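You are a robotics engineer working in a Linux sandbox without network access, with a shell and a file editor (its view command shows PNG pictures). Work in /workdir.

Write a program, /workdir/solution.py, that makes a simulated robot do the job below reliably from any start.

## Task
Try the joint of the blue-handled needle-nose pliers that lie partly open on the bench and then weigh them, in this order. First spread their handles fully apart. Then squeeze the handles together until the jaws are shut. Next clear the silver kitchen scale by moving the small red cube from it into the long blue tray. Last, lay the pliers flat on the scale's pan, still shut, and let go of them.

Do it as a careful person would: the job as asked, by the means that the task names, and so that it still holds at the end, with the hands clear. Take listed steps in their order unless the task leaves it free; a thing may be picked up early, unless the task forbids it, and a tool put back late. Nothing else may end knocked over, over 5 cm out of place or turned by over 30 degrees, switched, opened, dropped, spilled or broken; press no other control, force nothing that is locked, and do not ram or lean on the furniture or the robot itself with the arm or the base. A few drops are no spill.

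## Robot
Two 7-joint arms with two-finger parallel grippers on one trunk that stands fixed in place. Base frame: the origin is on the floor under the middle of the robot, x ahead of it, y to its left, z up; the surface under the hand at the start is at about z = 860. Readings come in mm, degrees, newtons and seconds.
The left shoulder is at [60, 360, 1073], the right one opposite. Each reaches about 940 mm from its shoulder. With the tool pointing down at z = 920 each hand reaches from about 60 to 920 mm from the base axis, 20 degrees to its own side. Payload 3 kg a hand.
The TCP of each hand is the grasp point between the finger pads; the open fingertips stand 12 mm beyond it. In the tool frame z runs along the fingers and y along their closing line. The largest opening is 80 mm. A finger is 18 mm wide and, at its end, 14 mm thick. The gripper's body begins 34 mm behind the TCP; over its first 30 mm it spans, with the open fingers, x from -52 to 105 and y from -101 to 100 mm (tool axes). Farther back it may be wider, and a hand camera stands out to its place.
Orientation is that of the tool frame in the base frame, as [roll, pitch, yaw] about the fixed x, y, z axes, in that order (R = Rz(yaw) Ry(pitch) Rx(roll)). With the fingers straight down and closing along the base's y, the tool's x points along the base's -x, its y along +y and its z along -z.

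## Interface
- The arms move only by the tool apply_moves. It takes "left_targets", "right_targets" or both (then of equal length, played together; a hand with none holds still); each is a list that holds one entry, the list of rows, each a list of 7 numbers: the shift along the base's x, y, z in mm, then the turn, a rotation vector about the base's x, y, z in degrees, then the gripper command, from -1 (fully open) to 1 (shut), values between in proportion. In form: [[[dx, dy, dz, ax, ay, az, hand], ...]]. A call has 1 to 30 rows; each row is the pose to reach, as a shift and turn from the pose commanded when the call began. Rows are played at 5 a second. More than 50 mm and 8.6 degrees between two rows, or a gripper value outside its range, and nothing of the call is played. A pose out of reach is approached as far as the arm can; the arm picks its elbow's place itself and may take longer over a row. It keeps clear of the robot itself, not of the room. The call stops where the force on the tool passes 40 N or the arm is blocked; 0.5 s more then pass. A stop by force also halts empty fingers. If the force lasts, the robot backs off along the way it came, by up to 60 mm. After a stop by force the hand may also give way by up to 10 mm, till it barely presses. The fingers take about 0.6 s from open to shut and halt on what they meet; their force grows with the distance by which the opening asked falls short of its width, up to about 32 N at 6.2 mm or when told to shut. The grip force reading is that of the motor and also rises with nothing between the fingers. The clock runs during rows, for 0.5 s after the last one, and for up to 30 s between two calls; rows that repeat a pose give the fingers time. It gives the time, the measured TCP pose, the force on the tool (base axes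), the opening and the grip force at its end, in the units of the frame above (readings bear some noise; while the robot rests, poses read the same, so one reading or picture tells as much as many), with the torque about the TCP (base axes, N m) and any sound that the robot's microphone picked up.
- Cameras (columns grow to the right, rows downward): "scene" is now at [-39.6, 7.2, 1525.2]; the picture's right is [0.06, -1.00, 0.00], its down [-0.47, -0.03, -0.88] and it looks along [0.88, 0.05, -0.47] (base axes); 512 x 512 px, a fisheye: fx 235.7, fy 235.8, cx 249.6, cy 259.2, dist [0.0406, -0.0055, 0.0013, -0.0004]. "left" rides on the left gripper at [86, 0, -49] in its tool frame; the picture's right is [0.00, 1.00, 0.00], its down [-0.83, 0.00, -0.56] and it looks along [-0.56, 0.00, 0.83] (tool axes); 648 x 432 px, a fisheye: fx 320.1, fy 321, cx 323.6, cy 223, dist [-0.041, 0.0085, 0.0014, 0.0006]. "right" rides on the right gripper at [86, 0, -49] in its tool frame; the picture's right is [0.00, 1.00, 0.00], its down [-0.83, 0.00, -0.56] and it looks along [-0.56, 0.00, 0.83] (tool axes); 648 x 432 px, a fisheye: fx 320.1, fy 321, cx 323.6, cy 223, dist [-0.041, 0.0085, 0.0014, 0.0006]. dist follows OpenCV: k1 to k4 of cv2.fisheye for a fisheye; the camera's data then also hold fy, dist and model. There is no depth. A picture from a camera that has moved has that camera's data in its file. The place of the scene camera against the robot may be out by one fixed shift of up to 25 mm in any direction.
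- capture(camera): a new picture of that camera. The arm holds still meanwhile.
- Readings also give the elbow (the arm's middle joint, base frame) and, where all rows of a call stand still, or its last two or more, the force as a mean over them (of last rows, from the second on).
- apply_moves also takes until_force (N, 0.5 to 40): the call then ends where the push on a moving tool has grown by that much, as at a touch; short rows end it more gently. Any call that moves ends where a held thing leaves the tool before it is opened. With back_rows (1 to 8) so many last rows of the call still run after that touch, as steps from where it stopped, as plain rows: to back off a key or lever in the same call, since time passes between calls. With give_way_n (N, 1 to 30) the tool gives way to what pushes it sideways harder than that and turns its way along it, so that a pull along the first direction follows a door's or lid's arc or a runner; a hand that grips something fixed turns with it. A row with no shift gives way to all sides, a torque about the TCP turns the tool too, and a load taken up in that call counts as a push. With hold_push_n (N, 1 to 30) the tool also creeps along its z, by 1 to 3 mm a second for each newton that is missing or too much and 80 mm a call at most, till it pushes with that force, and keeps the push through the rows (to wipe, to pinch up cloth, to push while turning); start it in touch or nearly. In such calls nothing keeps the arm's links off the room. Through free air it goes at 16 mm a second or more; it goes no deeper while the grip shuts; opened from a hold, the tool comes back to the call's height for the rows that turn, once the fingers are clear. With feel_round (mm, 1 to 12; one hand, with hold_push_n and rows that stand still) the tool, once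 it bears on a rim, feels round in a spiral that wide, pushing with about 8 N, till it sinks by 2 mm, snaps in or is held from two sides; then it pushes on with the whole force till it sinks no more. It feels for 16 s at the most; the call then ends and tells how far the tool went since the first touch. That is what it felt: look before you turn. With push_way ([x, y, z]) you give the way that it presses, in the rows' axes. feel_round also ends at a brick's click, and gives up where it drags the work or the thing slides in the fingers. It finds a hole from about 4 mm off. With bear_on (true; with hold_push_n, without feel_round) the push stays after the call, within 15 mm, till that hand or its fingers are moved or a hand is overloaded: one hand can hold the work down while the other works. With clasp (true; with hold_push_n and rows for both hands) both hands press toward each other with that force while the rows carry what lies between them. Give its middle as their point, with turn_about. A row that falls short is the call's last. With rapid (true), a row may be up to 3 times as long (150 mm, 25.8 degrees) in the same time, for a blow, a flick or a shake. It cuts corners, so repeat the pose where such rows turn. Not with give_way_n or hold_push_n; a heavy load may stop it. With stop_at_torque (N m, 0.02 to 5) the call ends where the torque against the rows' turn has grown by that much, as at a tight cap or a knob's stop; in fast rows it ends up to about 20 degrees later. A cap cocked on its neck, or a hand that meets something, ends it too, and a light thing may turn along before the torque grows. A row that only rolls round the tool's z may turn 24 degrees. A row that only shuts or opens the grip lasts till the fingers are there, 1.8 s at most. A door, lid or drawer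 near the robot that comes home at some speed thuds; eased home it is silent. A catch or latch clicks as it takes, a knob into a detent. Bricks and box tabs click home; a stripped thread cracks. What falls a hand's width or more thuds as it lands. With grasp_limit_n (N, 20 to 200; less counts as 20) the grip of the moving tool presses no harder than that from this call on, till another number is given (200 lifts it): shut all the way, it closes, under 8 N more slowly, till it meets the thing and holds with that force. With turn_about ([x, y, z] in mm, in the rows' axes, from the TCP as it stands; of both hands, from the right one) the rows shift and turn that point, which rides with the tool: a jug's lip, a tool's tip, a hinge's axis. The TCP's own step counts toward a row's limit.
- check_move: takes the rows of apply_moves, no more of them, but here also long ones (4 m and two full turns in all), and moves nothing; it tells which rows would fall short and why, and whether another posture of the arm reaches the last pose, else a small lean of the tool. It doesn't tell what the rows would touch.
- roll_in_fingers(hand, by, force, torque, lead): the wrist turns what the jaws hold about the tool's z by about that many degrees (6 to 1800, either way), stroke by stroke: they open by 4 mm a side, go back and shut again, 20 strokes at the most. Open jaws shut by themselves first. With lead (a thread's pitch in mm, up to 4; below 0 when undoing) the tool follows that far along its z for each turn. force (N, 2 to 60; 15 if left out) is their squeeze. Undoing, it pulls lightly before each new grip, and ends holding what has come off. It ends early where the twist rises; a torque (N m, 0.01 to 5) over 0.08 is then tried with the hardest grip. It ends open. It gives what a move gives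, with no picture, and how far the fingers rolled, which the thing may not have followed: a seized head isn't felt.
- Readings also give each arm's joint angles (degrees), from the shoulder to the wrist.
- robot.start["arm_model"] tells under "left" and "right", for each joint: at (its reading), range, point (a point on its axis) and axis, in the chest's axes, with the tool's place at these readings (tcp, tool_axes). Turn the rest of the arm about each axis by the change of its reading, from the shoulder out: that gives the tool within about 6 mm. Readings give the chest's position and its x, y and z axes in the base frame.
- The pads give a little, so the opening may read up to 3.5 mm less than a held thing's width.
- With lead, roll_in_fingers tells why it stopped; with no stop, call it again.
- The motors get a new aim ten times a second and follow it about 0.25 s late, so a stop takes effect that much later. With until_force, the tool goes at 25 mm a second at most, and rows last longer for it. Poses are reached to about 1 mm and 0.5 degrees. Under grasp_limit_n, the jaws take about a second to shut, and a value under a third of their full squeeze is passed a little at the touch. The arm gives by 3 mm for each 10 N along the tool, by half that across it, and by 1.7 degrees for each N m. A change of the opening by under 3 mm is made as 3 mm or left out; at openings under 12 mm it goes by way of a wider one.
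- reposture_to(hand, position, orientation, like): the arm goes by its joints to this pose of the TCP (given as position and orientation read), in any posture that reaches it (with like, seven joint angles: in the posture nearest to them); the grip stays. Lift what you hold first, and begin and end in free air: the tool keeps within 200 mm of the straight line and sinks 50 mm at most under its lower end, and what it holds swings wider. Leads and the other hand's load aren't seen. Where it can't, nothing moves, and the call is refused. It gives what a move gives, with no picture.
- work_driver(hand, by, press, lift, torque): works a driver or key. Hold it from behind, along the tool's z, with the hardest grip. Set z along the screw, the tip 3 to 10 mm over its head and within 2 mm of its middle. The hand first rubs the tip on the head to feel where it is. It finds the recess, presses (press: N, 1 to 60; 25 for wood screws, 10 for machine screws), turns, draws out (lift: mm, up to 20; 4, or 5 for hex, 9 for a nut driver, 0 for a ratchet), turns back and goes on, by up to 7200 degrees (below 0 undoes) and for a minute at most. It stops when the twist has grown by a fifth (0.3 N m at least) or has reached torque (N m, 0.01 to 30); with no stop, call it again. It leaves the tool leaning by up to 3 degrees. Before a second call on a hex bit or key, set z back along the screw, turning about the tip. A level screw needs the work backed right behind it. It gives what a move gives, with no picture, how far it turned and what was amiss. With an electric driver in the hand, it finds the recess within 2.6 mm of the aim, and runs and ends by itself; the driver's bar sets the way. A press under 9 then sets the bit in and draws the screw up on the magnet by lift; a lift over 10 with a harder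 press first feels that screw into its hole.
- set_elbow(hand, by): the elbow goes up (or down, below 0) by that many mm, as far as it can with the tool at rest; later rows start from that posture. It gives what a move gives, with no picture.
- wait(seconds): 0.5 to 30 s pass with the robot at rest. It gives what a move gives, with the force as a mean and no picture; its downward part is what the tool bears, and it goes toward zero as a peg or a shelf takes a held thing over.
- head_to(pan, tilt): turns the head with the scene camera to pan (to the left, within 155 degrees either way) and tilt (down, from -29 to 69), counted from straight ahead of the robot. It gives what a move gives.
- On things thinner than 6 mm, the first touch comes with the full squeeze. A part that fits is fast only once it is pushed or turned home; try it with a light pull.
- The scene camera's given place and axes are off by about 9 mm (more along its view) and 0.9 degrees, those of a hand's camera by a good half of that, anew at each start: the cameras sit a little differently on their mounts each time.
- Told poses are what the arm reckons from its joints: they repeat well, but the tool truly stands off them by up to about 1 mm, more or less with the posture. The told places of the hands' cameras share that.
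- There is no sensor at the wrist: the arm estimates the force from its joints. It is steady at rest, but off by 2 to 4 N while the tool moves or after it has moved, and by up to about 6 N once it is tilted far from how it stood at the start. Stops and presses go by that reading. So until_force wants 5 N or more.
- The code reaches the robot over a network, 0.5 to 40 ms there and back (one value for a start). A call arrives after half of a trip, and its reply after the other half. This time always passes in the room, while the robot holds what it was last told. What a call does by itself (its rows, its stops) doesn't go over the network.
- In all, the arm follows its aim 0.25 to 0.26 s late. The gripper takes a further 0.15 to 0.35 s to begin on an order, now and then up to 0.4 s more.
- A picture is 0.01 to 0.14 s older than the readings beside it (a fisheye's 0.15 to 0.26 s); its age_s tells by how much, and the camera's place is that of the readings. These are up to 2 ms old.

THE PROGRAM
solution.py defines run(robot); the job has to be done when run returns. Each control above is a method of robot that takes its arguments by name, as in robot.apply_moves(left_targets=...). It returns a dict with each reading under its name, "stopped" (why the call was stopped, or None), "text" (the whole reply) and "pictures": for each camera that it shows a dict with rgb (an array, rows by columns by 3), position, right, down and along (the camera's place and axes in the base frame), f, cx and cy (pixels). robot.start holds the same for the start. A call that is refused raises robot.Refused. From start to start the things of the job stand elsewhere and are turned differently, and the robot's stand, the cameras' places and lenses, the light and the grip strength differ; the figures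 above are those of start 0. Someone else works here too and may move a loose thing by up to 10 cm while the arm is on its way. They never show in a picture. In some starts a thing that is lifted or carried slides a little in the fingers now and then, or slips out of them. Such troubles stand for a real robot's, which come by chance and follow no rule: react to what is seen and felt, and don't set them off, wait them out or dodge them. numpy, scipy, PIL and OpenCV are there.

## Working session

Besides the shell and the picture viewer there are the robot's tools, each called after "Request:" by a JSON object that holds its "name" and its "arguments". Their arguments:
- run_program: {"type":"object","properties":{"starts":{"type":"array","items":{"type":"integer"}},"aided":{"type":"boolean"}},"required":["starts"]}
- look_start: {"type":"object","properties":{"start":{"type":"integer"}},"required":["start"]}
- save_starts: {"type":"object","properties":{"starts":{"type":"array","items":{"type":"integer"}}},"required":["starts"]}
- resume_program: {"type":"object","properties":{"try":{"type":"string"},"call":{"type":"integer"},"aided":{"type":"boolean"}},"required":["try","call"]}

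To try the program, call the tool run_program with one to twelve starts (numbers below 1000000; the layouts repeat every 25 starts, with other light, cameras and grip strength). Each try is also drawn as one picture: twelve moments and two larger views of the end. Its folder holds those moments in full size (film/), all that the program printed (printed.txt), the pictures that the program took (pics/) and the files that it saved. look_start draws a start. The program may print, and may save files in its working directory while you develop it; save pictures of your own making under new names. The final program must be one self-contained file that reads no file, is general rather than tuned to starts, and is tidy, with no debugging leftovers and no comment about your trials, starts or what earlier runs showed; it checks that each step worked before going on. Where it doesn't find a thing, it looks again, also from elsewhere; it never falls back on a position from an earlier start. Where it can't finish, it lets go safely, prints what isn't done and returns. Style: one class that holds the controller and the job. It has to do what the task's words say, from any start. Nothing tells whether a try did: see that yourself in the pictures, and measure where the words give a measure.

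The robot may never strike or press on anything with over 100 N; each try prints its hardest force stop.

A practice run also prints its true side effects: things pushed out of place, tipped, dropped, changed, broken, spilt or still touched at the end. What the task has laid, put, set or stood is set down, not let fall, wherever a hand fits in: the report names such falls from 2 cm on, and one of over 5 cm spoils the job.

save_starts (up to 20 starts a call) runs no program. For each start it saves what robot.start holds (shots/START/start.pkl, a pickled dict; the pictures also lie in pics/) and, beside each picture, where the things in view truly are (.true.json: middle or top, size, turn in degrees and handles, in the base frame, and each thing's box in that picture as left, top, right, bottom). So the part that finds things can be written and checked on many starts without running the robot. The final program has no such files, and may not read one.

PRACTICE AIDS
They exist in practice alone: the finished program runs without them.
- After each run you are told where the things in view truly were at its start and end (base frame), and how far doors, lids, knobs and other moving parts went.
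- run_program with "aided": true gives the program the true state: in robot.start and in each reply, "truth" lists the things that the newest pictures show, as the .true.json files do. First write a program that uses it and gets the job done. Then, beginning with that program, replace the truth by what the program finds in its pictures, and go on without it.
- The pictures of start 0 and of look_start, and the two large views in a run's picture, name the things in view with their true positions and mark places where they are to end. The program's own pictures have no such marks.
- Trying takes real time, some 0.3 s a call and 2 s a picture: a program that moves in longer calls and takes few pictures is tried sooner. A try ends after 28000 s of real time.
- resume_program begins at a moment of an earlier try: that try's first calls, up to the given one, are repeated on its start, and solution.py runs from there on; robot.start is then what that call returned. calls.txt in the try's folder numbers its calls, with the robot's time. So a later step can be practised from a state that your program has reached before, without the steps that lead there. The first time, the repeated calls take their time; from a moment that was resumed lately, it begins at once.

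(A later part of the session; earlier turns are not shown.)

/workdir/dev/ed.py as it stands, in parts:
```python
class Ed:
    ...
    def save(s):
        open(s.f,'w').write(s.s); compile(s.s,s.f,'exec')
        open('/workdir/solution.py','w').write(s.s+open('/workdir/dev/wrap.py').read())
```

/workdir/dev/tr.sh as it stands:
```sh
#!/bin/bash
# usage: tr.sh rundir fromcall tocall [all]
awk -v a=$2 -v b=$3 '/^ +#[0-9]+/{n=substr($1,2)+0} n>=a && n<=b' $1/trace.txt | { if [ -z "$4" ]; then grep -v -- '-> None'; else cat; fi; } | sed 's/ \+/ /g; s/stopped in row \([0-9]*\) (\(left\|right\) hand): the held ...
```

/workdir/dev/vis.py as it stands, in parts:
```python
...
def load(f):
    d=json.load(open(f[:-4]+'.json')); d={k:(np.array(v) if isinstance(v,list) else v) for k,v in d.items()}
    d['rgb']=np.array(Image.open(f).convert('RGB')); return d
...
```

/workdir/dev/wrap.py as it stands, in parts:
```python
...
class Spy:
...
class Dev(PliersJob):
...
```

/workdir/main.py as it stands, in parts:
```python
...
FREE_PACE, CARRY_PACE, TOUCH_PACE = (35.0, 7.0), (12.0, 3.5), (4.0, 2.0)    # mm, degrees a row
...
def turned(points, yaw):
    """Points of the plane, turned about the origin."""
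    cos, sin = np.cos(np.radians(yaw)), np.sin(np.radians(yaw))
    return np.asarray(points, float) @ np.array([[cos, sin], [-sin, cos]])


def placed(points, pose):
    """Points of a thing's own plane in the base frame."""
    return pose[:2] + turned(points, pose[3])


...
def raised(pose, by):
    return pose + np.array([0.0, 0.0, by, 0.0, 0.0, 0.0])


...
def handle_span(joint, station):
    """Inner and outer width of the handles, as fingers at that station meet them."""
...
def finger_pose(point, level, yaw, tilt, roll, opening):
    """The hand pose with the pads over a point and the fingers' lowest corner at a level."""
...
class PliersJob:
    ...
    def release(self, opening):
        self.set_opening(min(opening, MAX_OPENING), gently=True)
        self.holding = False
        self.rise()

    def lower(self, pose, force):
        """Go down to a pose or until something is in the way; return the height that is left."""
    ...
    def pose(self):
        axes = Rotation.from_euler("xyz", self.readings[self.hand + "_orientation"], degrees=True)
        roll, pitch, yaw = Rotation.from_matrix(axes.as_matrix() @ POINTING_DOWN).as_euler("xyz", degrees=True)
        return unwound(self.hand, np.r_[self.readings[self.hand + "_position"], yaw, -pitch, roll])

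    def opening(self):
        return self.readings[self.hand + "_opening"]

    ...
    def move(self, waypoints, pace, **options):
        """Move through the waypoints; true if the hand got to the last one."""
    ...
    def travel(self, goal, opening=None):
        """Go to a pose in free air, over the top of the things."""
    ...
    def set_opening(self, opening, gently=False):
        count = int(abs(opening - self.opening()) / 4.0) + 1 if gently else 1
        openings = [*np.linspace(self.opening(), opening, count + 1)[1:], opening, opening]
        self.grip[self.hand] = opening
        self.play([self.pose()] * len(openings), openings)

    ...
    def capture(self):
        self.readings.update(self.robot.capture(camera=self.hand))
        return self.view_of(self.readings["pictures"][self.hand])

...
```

View /workdir/runs/006_start4/film.png

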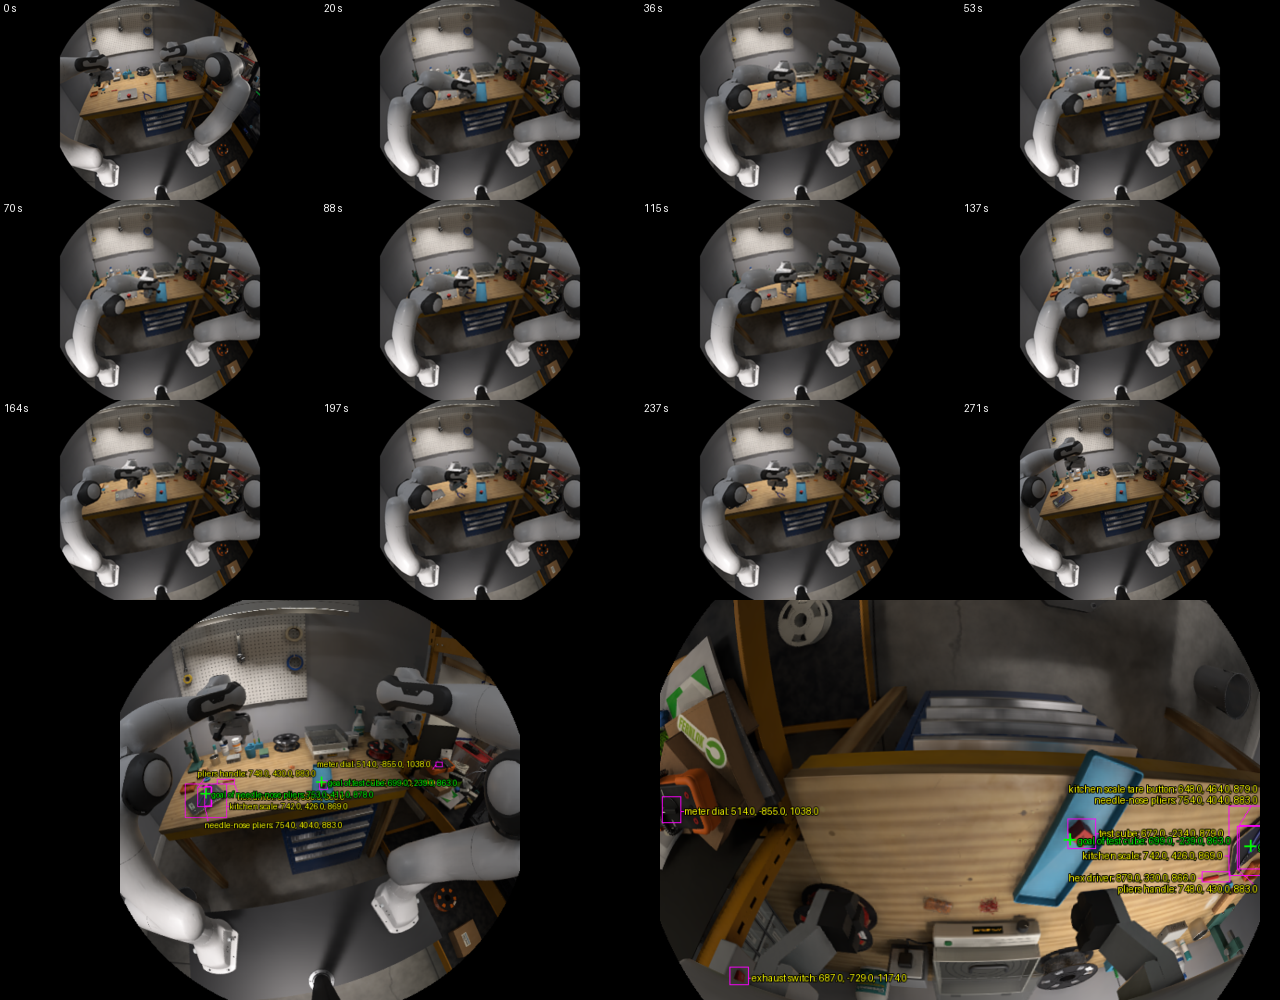

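```bash
cd /workdir; echo S3; dev/tr.sh runs/006_start3 62 104 | grep -v 'tray\|cube True\|^>' | cut -c1-175 | sed 's/C\[.*//' | head -60; echo S5; dev/tr.sh runs/006_start5 8 34 | grep -v 'tray\|cube True\|scale True'| sed 's/C\[.*//';  dev/tr.sh runs/006_start5 77 87 | grep -v 'tray\|scale True'
```

```text
S3
 #64 t90.1 3r [742.2 -61.3 935.0] [-179.8 8.1 -171.6] F[0.1 -0.6 1.9] op79.9 gf0.0 P[676 -71 860 8 -0] 
 #65 t93.8 16r [741.7 -61.5 876.1] [179.8 8.3 -171.7] F[-0.1 -0.3 1.6] op79.9 gf0.1 P[676 -71 860 8 -0] 
 #66 t96.5 9r [741.8 -61.5 876.1] [179.8 8.4 -171.7] F[0.0 -0.3 1.5] op55.8 gf33.9 P[676 -71 860 8 -0] 
 #67 t97.6 3r [741.8 -61.5 876.1] [179.8 8.4 -171.7] F[0.0 -0.4 1.6] op55.8 gf34.3 P[676 -71 860 8 -0] 
 #68 t99.7 21r [736.4 -13.6 904.0] [-180.0 7.7 -162.9] F[0.8 0.7 0.8] op2.0 gf0.0 LEFT@8 P[675 -56 860 14 0] 
 #69 t101.8 8r [736.4 -13.5 974.0] [180.0 7.6 -162.8] F[0.4 0.2 0.6] op0.0 gf26.9 P[675 -56 860 14 0] 
 #70 t104.1 9r [639.8 0.2 1199.9] [179.9 0.1 -179.9] F[0.1 -0.4 0.9] op79.6 gf0.1 P[675 -56 860 14 0] 
 scale S -> True [697.6 129.9 860.5 90.6] err [-2.4 -0.1 0.5 0.6] 1.00/0.91
 pliers S -> True [673.5 -56.8 860.1 14.5 0.6] err [-1.5 -0.8 0.1 0.5 0.6] 1.00/0.99
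 cube S -> True [ 689 -215.1 863.5 48.2] err [-1 -0.1 -0.5 1.2] 1.00/1.00
 #72 t106.5 9r [712.3 -44.0 959.9] [179.9 0.1 -179.9] F[0.3 -0.1 0.0] op79.6 gf0.1 P[675 -56 860 14 0] 
 scale True [697.1 130.3 860.5 91.7] err [-2.9 0.3 0.5 1.7] 0.81/0.99
 pliers True [673.8 -55.4 859.8 14.4 0.7] err [-1.2 0.6 -0.2 0.4 0.7] 1.00/0.97
< weigh_pliers False
 plan weighing_plans 0.2s cost 27.8 grasp [739.6 -38.5 874.5 14.4 0 0 ] op 80 w 55.61838122008171 goal [672.3 85.4 878.5 406.7 0 ] rel [718.9 134.9 893.1 406.7 0 0 ]
 #75 t108.0 4r [712.8 -44.2 959.6] [-179.7 0.0 -165.6] F[1.7 0.4 0.7] op79.6 gf0.0 P[675 -56 860 14 0] 
 scale True [699.3 131.4 860.5 90.1] err [-0.7 1.4 0.5 0.1] 0.81/1.00
 pliers True [674.6 -55.9 860.5 14.3 1 ] err [-0.4 0.1 0.5 0.3 1 ] 1.00/0.96
 plan weighing_plans 0.2s cost 27.0 grasp [740.5 -39.1 874.5 14.3 0 0 ] op 80 w 55.61838122008171 goal [673.2 87.1 878.5 405.1 0 ] rel [721.2 135.3 892.5 405.1 0 0 ]
 #78 t109.3 3r [739.8 -39.5 935.0] [179.8 0.1 -165.8] F[-0.2 -0.1 -0.2] op79.6 gf0.0 P[628 -93 860 54.8 0.5] 
 #79 t113.2 17r [740.8 -39.7 874.6] [-179.8 -0.1 -165.7] F[-0.3 0.7 0.5] op79.6 gf0.1 P[628 -93 860 54.8 0.5] 
 #80 t115.5 8r [741.2 -39.0 874.6] [-179.8 -0.1 -165.7] F[0.5 0.0 -0.1] op55.8 gf0.1 P[628 -93 860 54.8 0.5] 
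 #81 t117.2 3r [741.2 -39.0 874.6] [-179.8 -0.1 -165.7] F[0.4 0.1 -0.3] op0.0 gf26.7 P[628 -93 860 54.8 0.5] 
 #82 t122.8 23r [741.3 -39.1 874.8] [-179.7 -0.1 -165.8] F[0.5 0.2 -0.2] op79.9 gf0.1 P[628 -93 860 54.8 0.5] 
 #83 t124.9 8r [740.7 -38.6 944.3] [-179.7 -0.1 -165.8] F[1.3 1.1 -0.3] op79.9 gf0.2 P[628 -93 860 54.8 0.5] 
 #84 t125.8 2r [713.5 -46.1 960.9] [179.9 -0.1 -165.8] F[0.2 0.8 -0.3] op79.9 gf0.0 P[628 -93 860 54.8 0.5] 
 scale True [698.8 131.5 860.5 89.9] err [-1.2 1.5 0.5 -0.1] 0.83/1.00
 pliers False [674.6 -55.9 860.5 14.3 1 ] err [ 46.6 37.1 0.5 -40.5 0.5] 1.00/0.08
 #86 t128.4 9r [640.8 -0.2 1199.7] [-179.9 -0.2 179.8] F[0.2 0.0 0.3] op79.9 gf0.1 P[628 -93 860 54.8 0.5] 
 scale S -> True [697 128.8 860.5 90.4] err [-3 -1.2 0.5 0.4] 1.00/0.90
 pliers S -> True [626.5 -94.2 859.9 54.6 1 ] err [-1.5 -1.2 -0.1 -0.1 0.5] 1.00/1.00
 cube S -> True [ 688.6 -215.3 863.5 48.4] err [-1.4 -0.3 -0.5 1.4] 1.00/1.00
 #88 t131.4 8r [646.7 -40.0 960.1] [179.8 0.2 141.2] F[0.5 0.0 0.5] op79.9 gf0.1 P[628 -93 860 54.8 0.5] 
 scale True [698 132.6 860.5 90.3] err [-2 2.6 0.5 0.3] 0.61/1.00
 pliers True [628 -92.8 860 54.6 1.4] err [ 0 0.2 0 -0.1 0.9] 1.00/1.00
< weigh_pliers False
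 plan weighing_plans 0.2s cost 6.1 grasp [667.4 -37.3 874.5 234.6 0 0 ] op 80 w 55.61838122008171 goal [672.1 88.3 878.5 405.3 0 ] rel [719.9 136.6 892.9 585.3 0 0 ]
 #91 t134.9 14r [667.9 -36.5 959.5] [-179.9 0.1 54.8] F[0.2 -0.1 0.5] op79.9 gf0.0 P[628 -93 860 54.8 0.5] 
 scale True [702.6 130.8 860.5 89.4] err [ 2.6 0.8 0.5 -0.6] 0.23/0.96
 pliers True [628.3 -93.6 861 54.8 1.3] err [ 0.3 -0.6 1 0.1 0.8] 1.00/1.00
 plan weighing_plans 0.2s cost 1.0 grasp [667.5 -38 874.5 234.8 0 0 ] op 80 w 55.61838122008171 goal [676 86.9 878.5 404.4 0 ] rel [724.6 134.4 891.9 584.4 0 0 ]
 #94 t135.9 2r [667.9 -38.4 934.6] [-179.9 0.1 54.9] F[0.0 0.2 -0.9] op79.9 gf0.1 P[628 -93 860 54.8 0.5] 
 #95 t139.9 17r [667.9 -37.4 874.5] [-179.9 0.1 54.9] F[0.9 0.9 0.2] op79.9 gf0.1 P[628 -93 860 54.8 0.5] 
 #96 t142.3 9r [667.8 -37.2 874.4] [179.6 0.0 54.9] F[0.0 0.2 0.8] op55.8 gf33.9 P[628 -93 860 54 -0] 
 #97 t143.4 3r [667.8 -37.2 874.4] [179.6 0.0 54.9] F[0.0 0.1 0.7] op55.8 gf34.0 P[628 -93 860 54 -0] 
 #98 t147.9 20r [724.5 133.7 902.1] [-179.9 -0.2 44.4] F[0.8 0.5 -0.5] op55.8 gf34.4 P[675 87 882 44 -0] 
 #100 t149.7 5r [724.8 134.6 892.3] [179.8 -0.3 44.4] F[0.8 0.4 1.3] op55.8 gf34.4 TOUCH@5 P[675 87 878 44 -0] 
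 #101 t151.4 6r [724.7 134.6 892.2] [179.7 -0.3 44.4] F[0.7 0.4 0.9] op68.7 gf0.1 P[675 87 878 44 0] 
 #102 t153.5 8r [724.6 134.5 962.2] [179.7 -0.3 44.4] F[0.4 0.4 0.2] op68.7 gf0.1 P[675 87 878 44 0] 
 #103 t154.4 2r [725.7 135.5 978.5] [-179.9 -0.1 44.4] F[1.4 -0.4 0.0] op79.9 gf0.1 P[675 87 878 44 0] 
 scale True [701 130.4 860.5 89.9] err [ 1 0.4 0.5 -0.1] 0.33/0.99
 pliers True [676.8 88.1 882 403.5 -0.2] err [ 1.8 1.1 4 -0.5 -0.2] 1.00/0.99
< weigh_pliers True
S5
 #9 t18.7 15r [609.4 97.7 960.0] [179.9 0.0 115.7] F[2.3 -2.1 2.1] op80.0 gf0.0 P[628 31 860 103.2 11.6] 
 pliers True [628.2 30.7 859.7 103.4 12 ] err [ 0.2 -0.3 -0.3 0.2 0.4] 1.00/1.00
 plan relocation_plans 0.3s cost 6.4 grasp [586.2 84.3 873 295.6 0 0 ] op 27 w 10.4 goal [637.9 -6.8 860 88.4 12 ] rel [611.2 55.8 873.3 280.6 0 0 ]
> transfer ['pliers']
> take []
 #12 t20.6 3r [585.5 83.8 933.1] [180.0 0.0 115.9] F[2.8 -0.5 3.1] op27.2 gf0.1 P[668 -4 860 141.2 11.6] 
 #13 t24.2 17r [586.4 84.4 882.9] [179.9 0.0 115.9] F[0.7 -0.8 3.2] op27.2 gf0.1 TOUCH@15 P[668 -4 860 141.2 11.6] 
 #14 t25.3 4r [586.6 84.6 882.9] [179.9 0.0 115.4] F[1.0 -1.1 3.1] op27.0 gf0.0 TOUCH@3 P[668 -4 860 141.2 11.6] 
> back_off []
 #15 t27.4 8r [586.6 84.4 953.2] [179.9 0.0 115.4] F[1.4 0.3 0.7] op27.2 gf0.0 P[668 -4 860 141.2 11.6] 
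> survey []
 #16 t30.4 12r [639.8 -0.1 1199.6] [-179.5 -0.2 -179.9] F[1.1 -2.9 0.7] op79.6 gf0.1 P[668 -4 860 141.2 11.6] 
 scale S -> True [748.1 227.4 860 90.5] err [-1.9 -2.6 0 0.5] 0.95/1.00
 pliers S -> True [668.3 -5.7 859.6 140.7 12 ] err [ 0.3 -1.7 -0.4 -0.5 0.4] 1.00/1.00
 cube S -> True [819 182.2 878 -43.4] err [-1 -1.8 0 -1.4] 1.00/1.00
< back_off False
> look_at ['pliers']
 #18 t33.5 8r [611.4 29.0 959.2] [179.8 -0.1 179.9] F[3.6 0.7 0.8] op79.6 gf0.2 P[668 -4 860 141.2 11.6] 
 pliers True [667.7 -4.9 859.4 141.1 12.1] err [-0.3 -0.9 -0.6 -0.1 0.5] 1.00/1.00
< move_pliers_aside None
 plan spread_plans 0.0s NONE
< spread_handles False
> spread_handles []
 plan spread_plans 0.0s NONE
> move_pliers_aside []
 plan relocation_plans 0.3s cost 8.0 grasp [601.7 11.7 873 333.4 0 0 ] op 27 w 10.4 goal [699.2 7.4 860 156.1 12.1] rel [631.1 6.3 873.6 348.4 0 0 ]
> look_at ['pliers']
 #21 t35.4 5r [612.2 36.2 959.6] [-180.0 0.1 153.4] F[0.9 -1.3 1.8] op79.6 gf0.1 P[668 -4 860 141.2 11.6] 
 pliers True [668.7 -3.9 859.9 141.1 11.9] err [ 0.7 0.1 -0.1 -0.1 0.3] 1.00/1.00
 plan relocation_plans 0.3s cost 6.4 grasp [602.7 12.8 873 333.3 0 0 ] op 27 w 10.4 goal [700.2 8.3 860 156.1 11.9] rel [632.1 7.4 873.1 348.3 0 0 ]
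> transfer ['pliers']
> take []
 #24 t37.3 3r [602.3 12.5 933.1] [179.9 0.0 153.5] F[1.4 -1.7 3.2] op26.7 gf0.1 P[668 -4 860 141.2 11.6] 
 #25 t41.2 17r [603.5 13.3 872.5] [179.9 0.0 153.5] F[1.9 -0.1 1.9] op26.7 gf0.1 P[668 -4 860 141.2 11.6] 
 #26 t43.4 7r [603.5 13.4 872.4] [179.9 0.0 153.0] F[1.8 0.0 1.7] op10.3 gf26.4 LEFT@7 P[668 -4 860 140.4 11.2] 
 #27 t44.5 3r [603.5 13.4 872.4] [179.9 0.0 153.0] F[1.9 0.0 1.9] op10.3 gf26.8 P[668 -4 860 140.4 11.2] 
 #28 t46.4 7r [632.1 7.2 880.9] [179.9 -0.1 168.4] F[-0.8 -0.1 1.2] op10.3 gf26.4 P[699 7 868 155.4 11.2] 
 #29 t47.8 4r [632.3 7.4 872.4] [179.9 0.0 168.3] F[-2.1 1.9 5.9] op10.3 gf26.9 P[699 8 860 155.4 11.2] 
> release []
 #30 t49.7 6r [632.2 7.3 872.1] [-180.0 0.1 168.3] F[1.8 -0.3 4.9] op25.7 gf0.1 P[699 8 860 155.4 11.2] 
 #31 t51.9 8r [631.8 7.7 941.5] [-180.0 0.0 168.4] F[1.6 -0.3 0.9] op25.9 gf0.0 P[699 8 860 155.4 11.2] 
> look_at ['pliers']
 #32 t53.3 2r [635.6 33.5 958.9] [-180.0 0.1 168.4] F[0.2 0.4 1.4] op79.6 gf0.0 P[699 8 860 155.4 11.2] 
 pliers True [700.2 7.2 859.6 155.9 11.5] err [ 1.2 -0.8 -0.4 0.5 0.3] 1.00/1.00
< move_pliers_aside None
 plan spread_plans 0.2s cost 0.7 grasp [620.8 42.7 874 335.9 0 0 ] op 0 w None goal None rel None
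> look_at ['pliers']
 #77 t110.3 10r [817.9 185.1 899.2] [-179.7 20.2 138.4] F[1.1 -0.8 1.9] op30.2 gf0.4 P[699 9 860 156 -0] C[820 183 878 48]
 #78 t111.8 3r [817.9 185.1 899.2] [-179.7 20.2 138.4] F[1.1 -0.8 1.9] op30.0 gf30.0 P[699 9 860 156 -0] C[820 183 878 48]
 #79 t116.0 30r [765.7 -10.0 916.2] [179.9 19.8 138.3] F[2.5 -0.3 1.0] op19.0 gf0.0 LEFT@19 P[699 9 860 156 -0] C[750 26 860 -12]
 #80 t118.2 8r [765.7 -9.7 986.1] [-180.0 19.8 138.3] F[2.1 -1.2 1.4] op0.0 gf22.1 P[699 9 860 156 -0] C[750 26 860 -12]
> survey []
 #81 t120.6 9r [639.9 -0.6 1200.3] [-179.9 -0.1 -180.0] F[1.7 -0.7 0.8] op79.6 gf0.1 P[699 9 860 156 -0] C[750 26 860 -12]
 scale S -> True [745.9 226.9 860.1 90.4] err [-4.1 -3.1 0.1 0.4] 0.99/1.00
 pliers S -> True [699.3 7.7 859.5 156.3 0.3] err [ 0.3 -1.3 -0.5 0.3 0.3] 1.00/1.00
 cube S -> True [746.6 24.4 860.1 -11.6] err [-3.4 -1.6 0.1 0.4] 1.00/1.00
> look_at ['cube']
 #83 t123.5 9r [732.2 24.8 959.7] [-179.9 -0.2 179.9] F[0.7 -0.7 2.4] op79.6 gf0.0 P[699 9 860 156 -0] C[750 26 860 -12]
 pliers True [698.8 8.8 859.3 156.2 0.4] err [-0.2 -0.2 -0.7 0.2 0.4] 0.74/1.00
 cube True [747.3 26.1 860.1 -12 ] err [-2.7 0.1 0.1 -0 ] 1.00/0.98
< clear_scale False
> clear_scale []
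 plan cube_plans 0.0s NONE
> survey []
 #85 t126.0 9r [640.1 -0.1 1200.0] [179.7 0.2 -180.0] F[1.8 -0.9 1.8] op79.6 gf0.0 P[699 9 860 156 -0] C[750 26 860 -12]
 scale S -> True [747.4 227.7 860.1 90.3] err [-2.6 -2.3 0.1 0.3] 0.99/1.00
 pliers S -> True [699.8 7.7 859.5 156.5 0.4] err [ 0.8 -1.3 -0.5 0.5 0.4] 1.00/1.00
 cube S -> True [747.3 24.1 860.1 -11.4] err [-2.7 -1.9 0.1 0.6] 1.00/1.00
< clear_scale False
> clear_scale []
 plan cube_plans 0.0s NONE
> survey []
 #87 t127.1 2r [640.2 -0.1 1200.0] [179.7 0.1 -180.0] F[1.9 -1.0 1.5] op79.6 gf0.0 P[699 9 860 156 -0] C[750 26 860 -12]
 scale S -> True [747.2 227.7 860.1 90.3] err [-2.8 -2.3 0.1 0.3] 0.99/1.00
 pliers S -> True [699.8 7.8 859.5 156.4 0.4] err [ 0.8 -1.2 -0.5 0.4 0.4] 1.00/1.00
 cube S -> True [747.4 24.3 860.1 -12.4] err [-2.6 -1.7 0.1 -0.4] 1.00/1.00
< clear_scale False
> clear_scale []
 plan cube_plans 0.0s NONE
> survey []
```

```bash
cd /workdir; echo S2; dev/tr.sh runs/006_start2 5 40 | grep -v 'tray\|cube True\|scale True'| sed 's/C\[.*//'; echo S4; dev/tr.sh runs/006_start4 9 30 | grep -v 'tray\|cube True\|scale True'| sed 's/C\[.*//'
```

```text
S2
 #6 t13.7 17r [776.2 33.8 958.2] [179.9 0.0 -149.1] F[-0.9 -0.1 -0.5] op79.9 gf0.0 P[770 45 860 -14.8 11.6] 
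 pliers True [773 48.9 858.5 345.2 11.7] err [ 3 3.9 -1.5 -0 0.1] 1.00/0.97
 mount True [-4.65 -4.73 -7.45 -0.2 0.91 0.15]
 pliers True [768.9 44.2 859.7 345.4 12 ] err [-1.1 -0.8 -0.3 0.2 0.4] 1.00/1.00
 pliers True [769 44.4 859.9 345.3 12.5] err [-1 -0.6 -0.1 0.1 0.9] 1.00/0.98
 plan spread_plans 0.0s NONE
> move_pliers_aside []
 plan relocation_plans 0.6s cost 29.0 grasp [834 56.6 875.4 -2.3 20 0 ] op 27 w 10.4 goal [733 44.4 860 345.3 12.5] rel [798 56.6 875.5 -2.3 20 0 ]
> look_at ['pliers']
 #9 t16.1 6r [791.2 31.5 960.1] [179.7 7.7 177.6] F[-1.9 -0.1 -1.9] op79.9 gf0.0 P[770 45 860 -14.8 11.6] 
 pliers True [769.3 44 860.4 345.4 12.5] err [-0.7 -1 0.4 0.2 0.9] 1.00/0.96
 plan relocation_plans 0.3s cost 27.8 grasp [834.2 56.3 875.4 -2.1 20 0 ] op 27 w 10.4 goal [733.3 44 860 345.4 12.5] rel [798.2 56.3 874.9 -2.1 20 0 ]
> transfer ['pliers']
> take []
 #12 t17.5 3r [834.3 56.2 935.9] [-180.0 20.0 177.8] F[-0.4 -0.9 -2.1] op27.0 gf0.1 P[721 37 860 29.2 11.6] 
 #13 t21.4 17r [834.1 56.6 875.1] [-180.0 20.0 177.7] F[0.4 -1.7 1.1] op27.0 gf0.0 P[718 36 860 33.8 12.5] 
 #14 t23.3 7r [834.1 56.6 875.2] [-180.0 20.0 177.7] F[0.3 -1.7 1.2] op10.0 gf0.1 P[717 36 860 32.8 12.5] 
 #15 t25.0 3r [834.1 56.6 875.2] [-180.0 20.0 177.7] F[0.7 -1.6 1.2] op0.0 gf31.7 P[717 36 860 32.8 12.5] 
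> release []
 #16 t27.9 9r [834.1 56.6 875.3] [-180.0 20.0 177.7] F[0.3 -1.7 1.2] op27.0 gf0.1 P[717 36 860 32.8 12.5] 
 #17 t30.1 8r [834.0 56.1 944.7] [-180.0 20.0 177.7] F[-0.9 -0.9 -1.5] op27.0 gf0.1 P[717 36 860 32.8 12.5] 
> look_at ['pliers']
 #18 t31.7 3r [791.3 31.8 960.8] [180.0 8.2 177.7] F[-0.5 1.1 -1.0] op79.9 gf0.0 P[717 36 860 32.8 12.5] 
 pliers False [769.3 44 860.4 345.4 12.5] err [ 52.3 8 0.4 -47.4 0 ] 1.00/0.14
> survey []
 #20 t34.4 10r [640.1 0.1 1200.1] [-179.8 0.1 -179.9] F[0.6 -0.5 -3.0] op79.9 gf0.0 P[717 36 860 32.8 12.5] 
 scale S -> True [795.1 229.5 860 90.6] err [-4.9 -0.5 0 0.6] 0.94/1.00
 pliers S -> True [715.2 35.6 859.8 33.3 13.2] err [-1.8 -0.4 -0.2 0.5 0.7] 1.00/0.99
 cube S -> True [863 201.5 878 16.9] err [-3 -0.5 0 -0.1] 1.00/1.00
 #22 t37.6 9r [748.5 72.0 959.4] [180.0 -0.2 153.7] F[-0.1 -0.2 -0.7] op79.9 gf0.1 P[717 36 860 32.8 12.5] 
 pliers True [716.4 35.5 859.9 33.2 13.3] err [-0.6 -0.5 -0.1 0.4 0.8] 1.00/0.98
< move_pliers_aside None
 plan spread_plans 0.0s NONE
< spread_handles False
> spread_handles []
 plan spread_plans 0.0s NONE
> move_pliers_aside []
 plan relocation_plans 0.3s cost 25.3 grasp [782.9 44.4 874.4 20.3 10 0 ] op 27 w 10.4 goal [716.4 -0.5 860 33.2 13.3] rel [782.9 8.4 874.5 20.3 10 0 ]
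> look_at ['pliers']
 #25 t40.1 8r [733.2 54.5 960.7] [179.9 8.3 -159.5] F[-0.6 1.1 -1.5] op79.9 gf0.0 P[717 36 860 32.8 12.5] 
 pliers True [716.4 35.5 860.8 33.3 13.4] err [-0.6 -0.5 0.8 0.5 0.9] 1.00/0.95
 plan relocation_plans 0.3s cost 22.4 grasp [782.8 44.5 874.4 20.4 10 0 ] op 27 w 10.4 goal [716.4 -0.5 860 33.3 13.4] rel [782.8 8.5 873.5 20.4 10 0 ]
> transfer ['pliers']
> take []
 #28 t41.9 3r [782.9 45.2 933.8] [-179.9 9.7 -159.7] F[-1.7 -0.7 -0.5] op27.0 gf0.1 P[717 36 860 32.8 12.5] 
 #29 t45.7 16r [783.1 43.6 874.6] [-179.8 10.1 -159.6] F[0.3 -0.6 0.5] op27.0 gf0.1 P[717 36 860 32.8 12.5] 
 #30 t47.6 7r [783.0 44.1 874.2] [179.8 10.2 -159.7] F[0.8 -0.9 -1.3] op10.4 gf36.7 LEFT@7 P[717 35 860 33.6 12.8] 
 #31 t48.7 3r [783.2 44.1 874.0] [179.8 10.2 -159.7] F[0.6 -0.9 -1.3] op10.0 gf36.9 P[717 35 860 33.6 12.8] 
 #32 t50.8 6r [782.8 8.3 884.6] [179.8 10.2 -159.7] F[-0.8 1.0 0.3] op0.0 gf29.8 LEFT@6 P[718 9 860 26.8 14.5] 
 #33 t52.9 8r [782.9 8.7 954.1] [179.8 10.3 -159.7] F[-0.2 -1.6 -2.3] op0.0 gf30.3 P[718 9 860 26.8 14.5] 
> survey []
 #34 t55.6 10r [640.5 0.3 1200.1] [179.9 0.0 -179.8] F[-0.4 1.2 -0.6] op79.5 gf0.1 P[718 9 860 26.8 14.5] 
 scale S -> True [796 230.6 860 90.5] err [-4 0.6 0 0.5] 0.95/1.00
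 pliers S -> True [717.4 9.8 859.7 26.8 15.1] err [-0.6 0.8 -0.3 0.1 0.6] 1.00/0.99
 cube S -> True [864.1 202.4 878 18 ] err [-1.9 0.4 0 1 ] 1.00/1.00
> look_at ['pliers']
 #36 t59.0 9r [751.8 34.6 959.3] [179.9 0.0 -179.8] F[-0.7 0.1 -0.8] op79.5 gf0.1 P[718 9 860 26.8 14.5] 
 pliers True [717 8.3 860.2 27 15.2] err [-1 -0.7 0.2 0.3 0.7] 1.00/0.97
< move_pliers_aside None
 plan spread_plans 0.2s cost 15.0 grasp [793.8 47.5 875.1 27 8 0 ] op 0 w None goal None rel None
> look_at ['pliers']
 #39 t60.8 6r [738.2 18.6 960.6] [-179.8 8.0 -153.3] F[1.2 -0.5 -2.0] op79.5 gf0.0 P[718 9 860 26.8 14.5] 
 pliers True [717.4 7.9 860.5 27.1 15.2] err [-0.6 -1.1 0.5 0.3 0.7] 1.00/0.96
 plan spread_plans 0.1s cost 14.4 grasp [794.1 47.1 875.1 27.1 8 0 ] op 0 w None goal None rel None
S4
 #9 t14.9 2r [649.7 -77.8 960.0] [179.8 0.2 -161.1] F[-0.9 1.7 -1.5] op80.0 gf0.2 P[ 715 -56 860 -161.8 11.6] 
 pliers True [715.7 -55.4 860.3 199 11.9] err [0.7 0.6 0.3 0.8 0.3] 1.00/1.00
 plan spread_plans 0.1s cost 0.0 grasp [633.4 -83.7 874 379 0 0 ] op 0 w None goal None rel None
 #12 t16.0 2r [633.3 -83.3 934.3] [180.0 -0.1 -161.0] F[-0.2 2.5 -0.5] op0.0 gf18.6 P[ 753 -57 860 -126.8 13.7] 
> land []
 #13 t20.2 19r [633.3 -83.7 871.3] [180.0 -0.2 -161.0] F[-1.0 0.4 0.6] op0.0 gf18.5 TOUCH@18 P[ 753 -57 860 -126.8 13.7] 
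 #14 t21.2 3r [633.1 -83.6 871.3] [180.0 -0.2 -161.0] F[-1.4 -0.3 0.3] op0.0 gf18.7 TOUCH@3 P[ 753 -57 860 -126.8 13.7] 
 #15 t22.2 2r [633.7 -83.8 872.7] [180.0 -0.2 -161.0] F[-2.0 0.6 -0.7] op0.0 gf18.7 P[ 753 -57 860 -126.8 13.7] 
 #16 t23.9 3r [633.7 -83.9 872.9] [180.0 -0.2 -161.0] F[-2.0 0.6 -0.7] op48.0 gf0.0 P[ 753 -57 860 -126.8 13.7] 
 #17 t25.4 3r [633.7 -83.9 872.9] [180.0 -0.2 -161.0] F[-2.0 0.6 -0.7] op53.8 gf0.0 P[ 753 -57 860 -126.8 13.7] 
 #18 t26.8 3r [633.7 -83.9 872.9] [180.0 -0.2 -161.0] F[-2.0 0.6 -0.7] op60.1 gf0.1 P[ 753 -57 860 -126.8 13.7] 
 #19 t28.3 3r [633.7 -83.9 872.9] [180.0 -0.2 -161.0] F[-1.9 0.6 -0.6] op65.9 gf0.0 P[ 753 -57 860 -126.8 13.7] 
 #20 t29.6 3r [633.7 -83.9 872.9] [180.0 -0.2 -161.0] F[-1.9 0.6 -0.6] op72.2 gf0.2 P[ 753 -57 860 -126.8 13.7] 
 #21 t31.0 3r [633.7 -83.9 872.9] [180.0 -0.2 -161.0] F[-1.9 0.6 -0.5] op78.0 gf0.0 P[ 753 -57 860 -126.8 13.7] 
 #22 t32.9 3r [633.7 -83.9 872.9] [180.0 -0.2 -161.0] F[-1.9 0.5 -0.6] op24.2 gf0.1 P[ 753 -57 860 -126.8 13.7] 
 #23 t35.1 8r [633.6 -83.0 943.3] [180.0 -0.2 -161.0] F[0.2 1.0 -1.6] op24.2 gf0.0 P[ 753 -57 860 -126.8 13.7] 
> look_at ['pliers']
 #24 t36.5 2r [650.2 -78.5 959.6] [-179.9 -0.1 -161.0] F[-2.6 0.2 -1.8] op80.0 gf0.0 P[ 753 -57 860 -126.8 13.7] 
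 pliers False [715.7 -55.4 859.6 199 11.9] err [-37.3 1.6 -0.4 -34.1 -1.8] 1.00/-0.02
> survey []
 #26 t39.0 9r [640.2 0.0 1199.8] [-179.8 0.3 -179.9] F[-2.2 0.8 -1.2] op80.0 gf0.0 P[ 753 -57 860 -126.8 13.7] 
 scale S -> True [748.2 132 859.3 90.4] err [-1.8 2 -0.7 0.4] 0.93/0.94
 pliers S -> True [754.6 -55.5 858.8 233.8 13.9] err [ 1.6 1.5 -1.2 0.7 0.2] 1.00/1.00
 cube S -> True [686 108.1 877.3 -32.9] err [-2 1.1 -0.7 3.1] 1.00/1.00
 #28 t42.5 9r [705.8 -90.3 958.5] [179.6 0.1 149.0] F[0.0 1.2 0.3] op80.0 gf0.1 P[ 753 -57 860 -126.8 13.7] 
 pliers True [754.2 -56.7 860.2 233.7 14.5] err [1.2 0.3 0.2 0.5 0.8] 1.00/1.00
< spread_handles False
> spread_handles []
 plan spread_plans 0.0s NONE
> move_pliers_aside []
 plan relocation_plans 0.4s cost 10.7 grasp [693.9 -88.4 872.3 40.2 0 0 ] op 27 w 10.4 goal [718.2 -44.7 859.3 233.7 14.5] rel [657.9 -76.4 871.4 40.2 0 0 ]
> look_at ['pliers']
```

```bash
cd /workdir; for s in 1 2 6; do echo S$s; awk '/> weigh_pliers/{f=1} f' runs/006_start$s/trace.txt > /tmp/trace.txt; dev/tr.sh /tmp 0 999 | grep '#' | sed -n '4,7p' | sed 's/C\[.*//'; done; ls runs/006_start1/pics | tail -5; python3 - <<'E'
import pickle,numpy as np
from PIL import Image
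V=pickle.load(open('runs/006_start4/views.pkl','rb'))
print([(i,v['n'],round(v['opening'])) for i,v in enumerate(V)][-22:])
W=pickle.load(open('runs/006_start1/views.pkl','rb'))
a=[v for v in V if v['n'] in (120,160,165)]+W[-3:]
Image.fromarray(np.vstack([np.hstack([v['picture']['rgb'] for v in a[i:i+3]]) for i in (0,3)])).save('/tmp/a.png')
E
```

```text
S1
 #67 t96.6 8r [732.5 -49.7 875.6] [-179.9 7.9 -160.4] F[-1.1 -0.1 -0.8] op55.8 gf33.3 P[ 798 -25 860 -160 -0] 
 #68 t97.7 3r [732.5 -49.7 875.6] [-179.9 7.9 -160.4] F[-1.1 0.0 -0.5] op55.8 gf33.3 P[ 798 -25 860 -160 -0] 
 #69 t102.4 21r [777.1 140.0 902.5] [179.8 8.0 -134.9] F[0.9 -0.2 -1.8] op55.8 gf32.7 P[ 826 190 887 -134 -0] 
 #71 t104.0 5r [777.5 139.4 893.7] [179.8 8.0 -134.9] F[-0.6 0.8 1.0] op55.8 gf32.9 TOUCH@5 P[ 826 190 878 -134 -0] 
S2
 #98 t146.1 9r [777.8 38.4 875.1] [179.9 7.9 -153.7] F[0.5 -0.5 0.4] op55.9 gf39.9 LEFT@9 P[718 9 860 27 -0] 
 #99 t147.2 3r [777.8 38.4 875.1] [179.9 7.9 -153.7] F[0.3 -0.7 0.6] op55.9 gf39.7 P[718 9 860 27 -0] 
 #100 t152.0 21r [820.8 234.6 902.7] [-179.9 8.1 -135.5] F[0.5 -1.2 -2.0] op55.9 gf39.3 P[773 188 887 45 -0] 
 #102 t153.6 5r [821.5 235.4 893.3] [180.0 8.2 -135.5] F[-1.0 -0.3 2.7] op55.9 gf39.7 P[774 189 878 45 -0] 
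S6
 #67 t98.6 9r [692.0 -27.4 874.8] [179.9 -0.1 158.9] F[0.4 0.8 -1.4] op55.8 gf36.8 LEFT@9 P[629 -4 860 -21 -0] 
 #68 t99.7 3r [692.0 -27.4 874.8] [179.9 -0.1 158.9] F[0.4 0.8 -1.4] op55.8 gf36.6 P[629 -4 860 -21 -0] 
 #69 t104.2 20r [771.7 142.5 902.6] [179.9 0.2 134.6] F[1.1 -0.5 -0.5] op55.8 gf36.7 P[724 190 887 -45 -0] 
 #71 t105.8 5r [771.8 142.6 892.6] [180.0 0.2 134.6] F[-1.2 0.3 3.9] op55.8 gf36.0 P[724 190 878 -45 -0] 
086_left.png
093_left.json
093_left.png
095_left.json
095_left.png
[(13, 71, 80), (14, 80, 80), (15, 83, 80), (16, 91, 30), (17, 96, 80), (18, 99, 80), (19, 108, 80), (20, 110, 80), (21, 113, 80), (22, 120, 56), (23, 127, 80), (24, 129, 80), (25, 132, 80), (26, 139, 56), (27, 145, 80), (28, 147, 80), (29, 149, 80), (30, 152, 80), (31, 160, 56), (32, 165, 80), (33, 167, 80), (34, 169, 80)]
```

View /tmp/a.png

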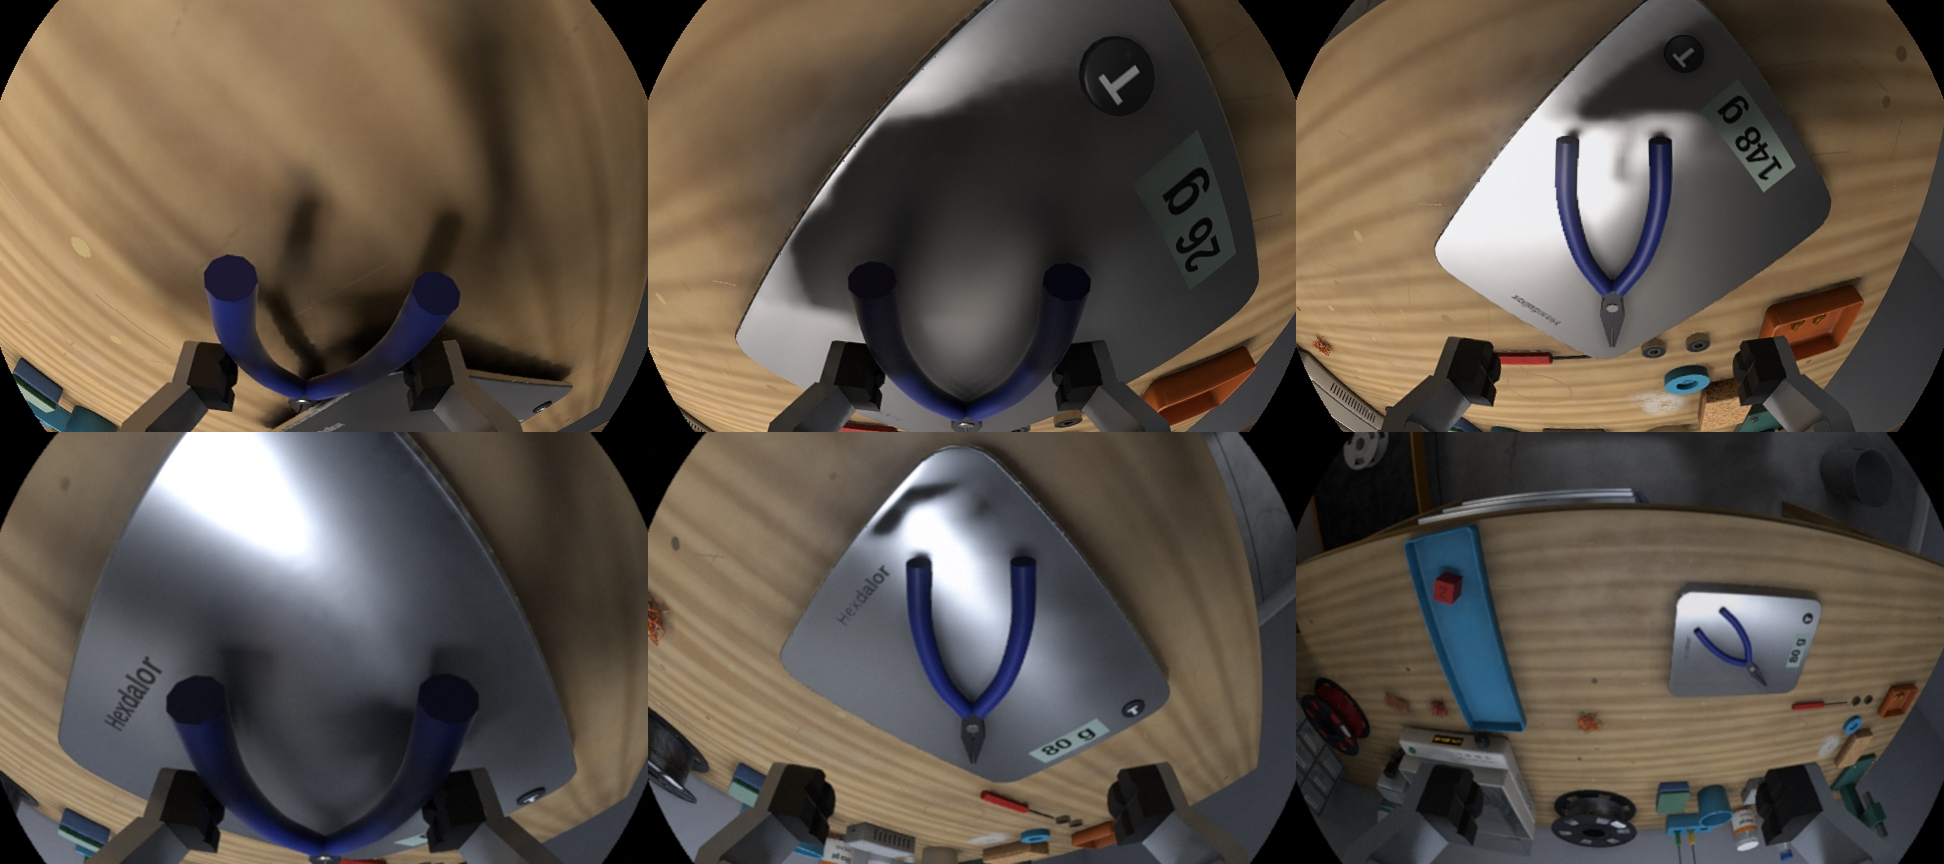

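```bash
cd /workdir; cat > dev/exp1.py <<'E'

def run(robot):
    spy = Spy(robot); j = Dev(spy); j.hand='left'
    j.readings.update(spy.capture(camera='left'))
    j.travel(np.array([660.,-40,1100,0,0,0]),opening=80); j.readings.update(spy.capture(camera='left'))
    for st,op in [(0,40),(-10,40),(6,44),(44,72),(52,76),(60,80),(82,80)]:
        P=spy.T['pliers'].copy()
        g=finger_pose(placed([st,0.],P),861.5,P[3]+180,0,0,op)
        j.travel(raised(g,40),opening=op); j.move([g],TOUCH_PACE)
        w=handle_span(0,st)[1] if st>20 else 20
        j.set_opening(w,gently=True); j.set_opening(0.); o=[j.opening()]
        def note():
            n=spy.raw['needle-nose pliers']; d=turned(spy.T['pliers'][:2]-j.pose()[:2],-j.pose()[3])
            o.append(f"[dz {spy.T['pliers'][2]-860-(j.pose()[2]-g[2]):.0f} tilt {n['tilt']} d {d} j {spy.T['pliers'][4]}]")
        note()
        j.move([raised(g,35)],CARRY_PACE); note(); j.capture()
        h=raised(g,35); h2=h+[0,-40,0,15,0,0]
        j.move([h2,h,h2,h],CARRY_PACE); j.readings.update(spy.wait(seconds=5)); note()
        j.lower(raised(g,-1),6.); j.release(op)
        print(st,*o)
    pickle.dump(j.views, open('views.pkl', 'wb'))
E
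cat main.py dev/wrap.py dev/exp1.py > solution.py; sed -n 94,97p runs/006_start4/calls.txt | cut -c1-150
```

```text
94 144.5 s apply_moves
95 145.7 s apply_moves
96 145.7 s capture
97 145.9 s check_move
```

Request:
{"name": "resume_program", "arguments": {"try": "006_start4", "call": 96, "aided": true}}

```text
start 4: the program crashed; ended at 146 s after 0 calls; force stops 0; side effects: none; picture: runs/007_start4/film.png
truly, at the start (base frame, mm): pliers handle middle [670.0, -52.0, 865.0], turned to 11.6 degrees (shut 0.0, open 30.0); test cube middle [688.0, 107.0, 893.0], turned 144.0 degrees; parts tray top [699.0, -239.0, 863.0], turned -15.0 degrees; needle-nose pliers middle [689.0, -80.0, 865.0], turned -156.0 degrees; kitchen scale pan top [750.0, 112.0, 878.0], turned 180.0 degrees; parts tray middle [699.0, -239.0, 872.0], turned -15.0 degrees; kitchen scale tare button middle [695.0, 216.0, 879.0], slid to -0.0 (shut 0.0, open 2.0); kitchen scale middle [750.0, 130.0, 869.0], turned 180.0 degrees; failed print middle [880.0, -381.0, 871.0], turned 180.0 degrees; dryer dial middle [941.0, -300.0, 887.0], turned to -50.0 degrees (shut -50.0, open 50.0); hex driver middle [879.0, 330.0, 866.0], turned 180.0 degrees; fresh desiccant sachet middle [880.0, -490.0, 868.0]; failed print middle [900.0, -100.0, 871.0], turned 180.0 degrees; ball bearing middle [880.0, 430.0, 863.0], turned 180.0 degrees; dryer start button middle [969.0, -470.0, 912.0], slid to -0.0 (shut 0.0, open 3.0); ball bearing middle [880.0, 470.0, 863.0], turned 180.0 degrees
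truly, at the end (base frame, mm): pliers handle middle [680.0, -72.0, 865.0], turned to -0.0 degrees (shut 0.0, open 30.0); test cube middle [672.0, -234.0, 879.0], turned 144.0 degrees; parts tray top [699.0, -239.0, 863.0], turned -15.0 degrees; needle-nose pliers middle [706.0, -78.0, 865.0], turned -126.0 degrees; kitchen scale pan top [750.0, 112.0, 878.0], turned 180.0 degrees; parts tray middle [699.0, -239.0, 872.0], turned -15.0 degrees; failed print middle [900.0, -100.0, 871.0], turned 180.0 degrees; failed print middle [880.0, -381.0, 871.0], turned 180.0 degrees; dryer dial middle [941.0, -300.0, 887.0], turned to -50.0 degrees (shut -50.0, open 50.0); kitchen scale middle [750.0, 130.0, 869.0], turned 180.0 degrees; exhaust switch middle [687.0, -729.0, 1174.0], turned to -12.0 degrees (shut -12.0, open 12.0); fresh desiccant sachet middle [880.0, -490.0, 868.0]; top tool cabinet drawer middle [744.0, -280.0, 602.0], slid to 0.0 (shut 0.0, open 375.0); dryer start button middle [969.0, -470.0, 912.0], slid to -0.0 (shut 0.0, open 3.0); meter dial middle [514.0, -855.0, 1038.0], turned to 0.0 degrees (shut -60.0, open 60.0)
truly, parts that move: pliers handle turns from 0 (shut) to 30 (open) degrees: 11.6 at the start, 0 to 30 on the way, -0 at the end; kitchen scale tare button slides from 0 (shut) to 2 (open) mm: -0 at the start, -0 to -0 on the way, -0 at the end; dryer dial turns from -50 (shut) to 50 (open) degrees: -50 at the start, -50 to -50 on the way, -50 at the end; dryer start button slides from 0 (shut) to 3 (open) mm: -0 at the start, -0 to -0 on the way, -0 at the end; top tool cabinet drawer slides from 0 (shut) to 375 (open) mm: 0 at the start, 0 to 0 on the way, 0 at the end; second tool cabinet drawer slides from 0 (shut) to 375 (open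) mm: 0 at the start, 0 to 0 on the way, 0 at the end; exhaust switch turns from -12 (shut) to 12 (open) degrees: -12 at the start, -12 to -12 on the way, -12 at the end; meter dial turns from -60 (shut) to 60 (open) degrees: 0 at the start, 0 to 0 on the way, 0 at the end
Traceback (most recent call last):
  File "solution.py", line 1131, in run
    spy = Spy(robot); j = Dev(spy); j.hand='left'
                          ~~~^^^^^
  File "solution.py", line 319, in __init__
    self.rays = {hand: lens_rays(robot.start["pictures"][hand]) for hand in SIDE}
                                 ~~~~~~~~~~~~~~~~~~~~~~~^^^^^^
KeyError: 'right'
```

```bash
cd /workdir; sed -i "s/^    spy = Spy(robot); j = Dev(spy); j.hand='left'/    robot.start['pictures']['right']=robot.start['pictures']['left']; spy = Spy(robot); j = Dev(spy); j.hand='left'/" dev/exp1.py; cat main.py dev/wrap.py dev/exp1.py > solution.py
```

```text
(no output)
```

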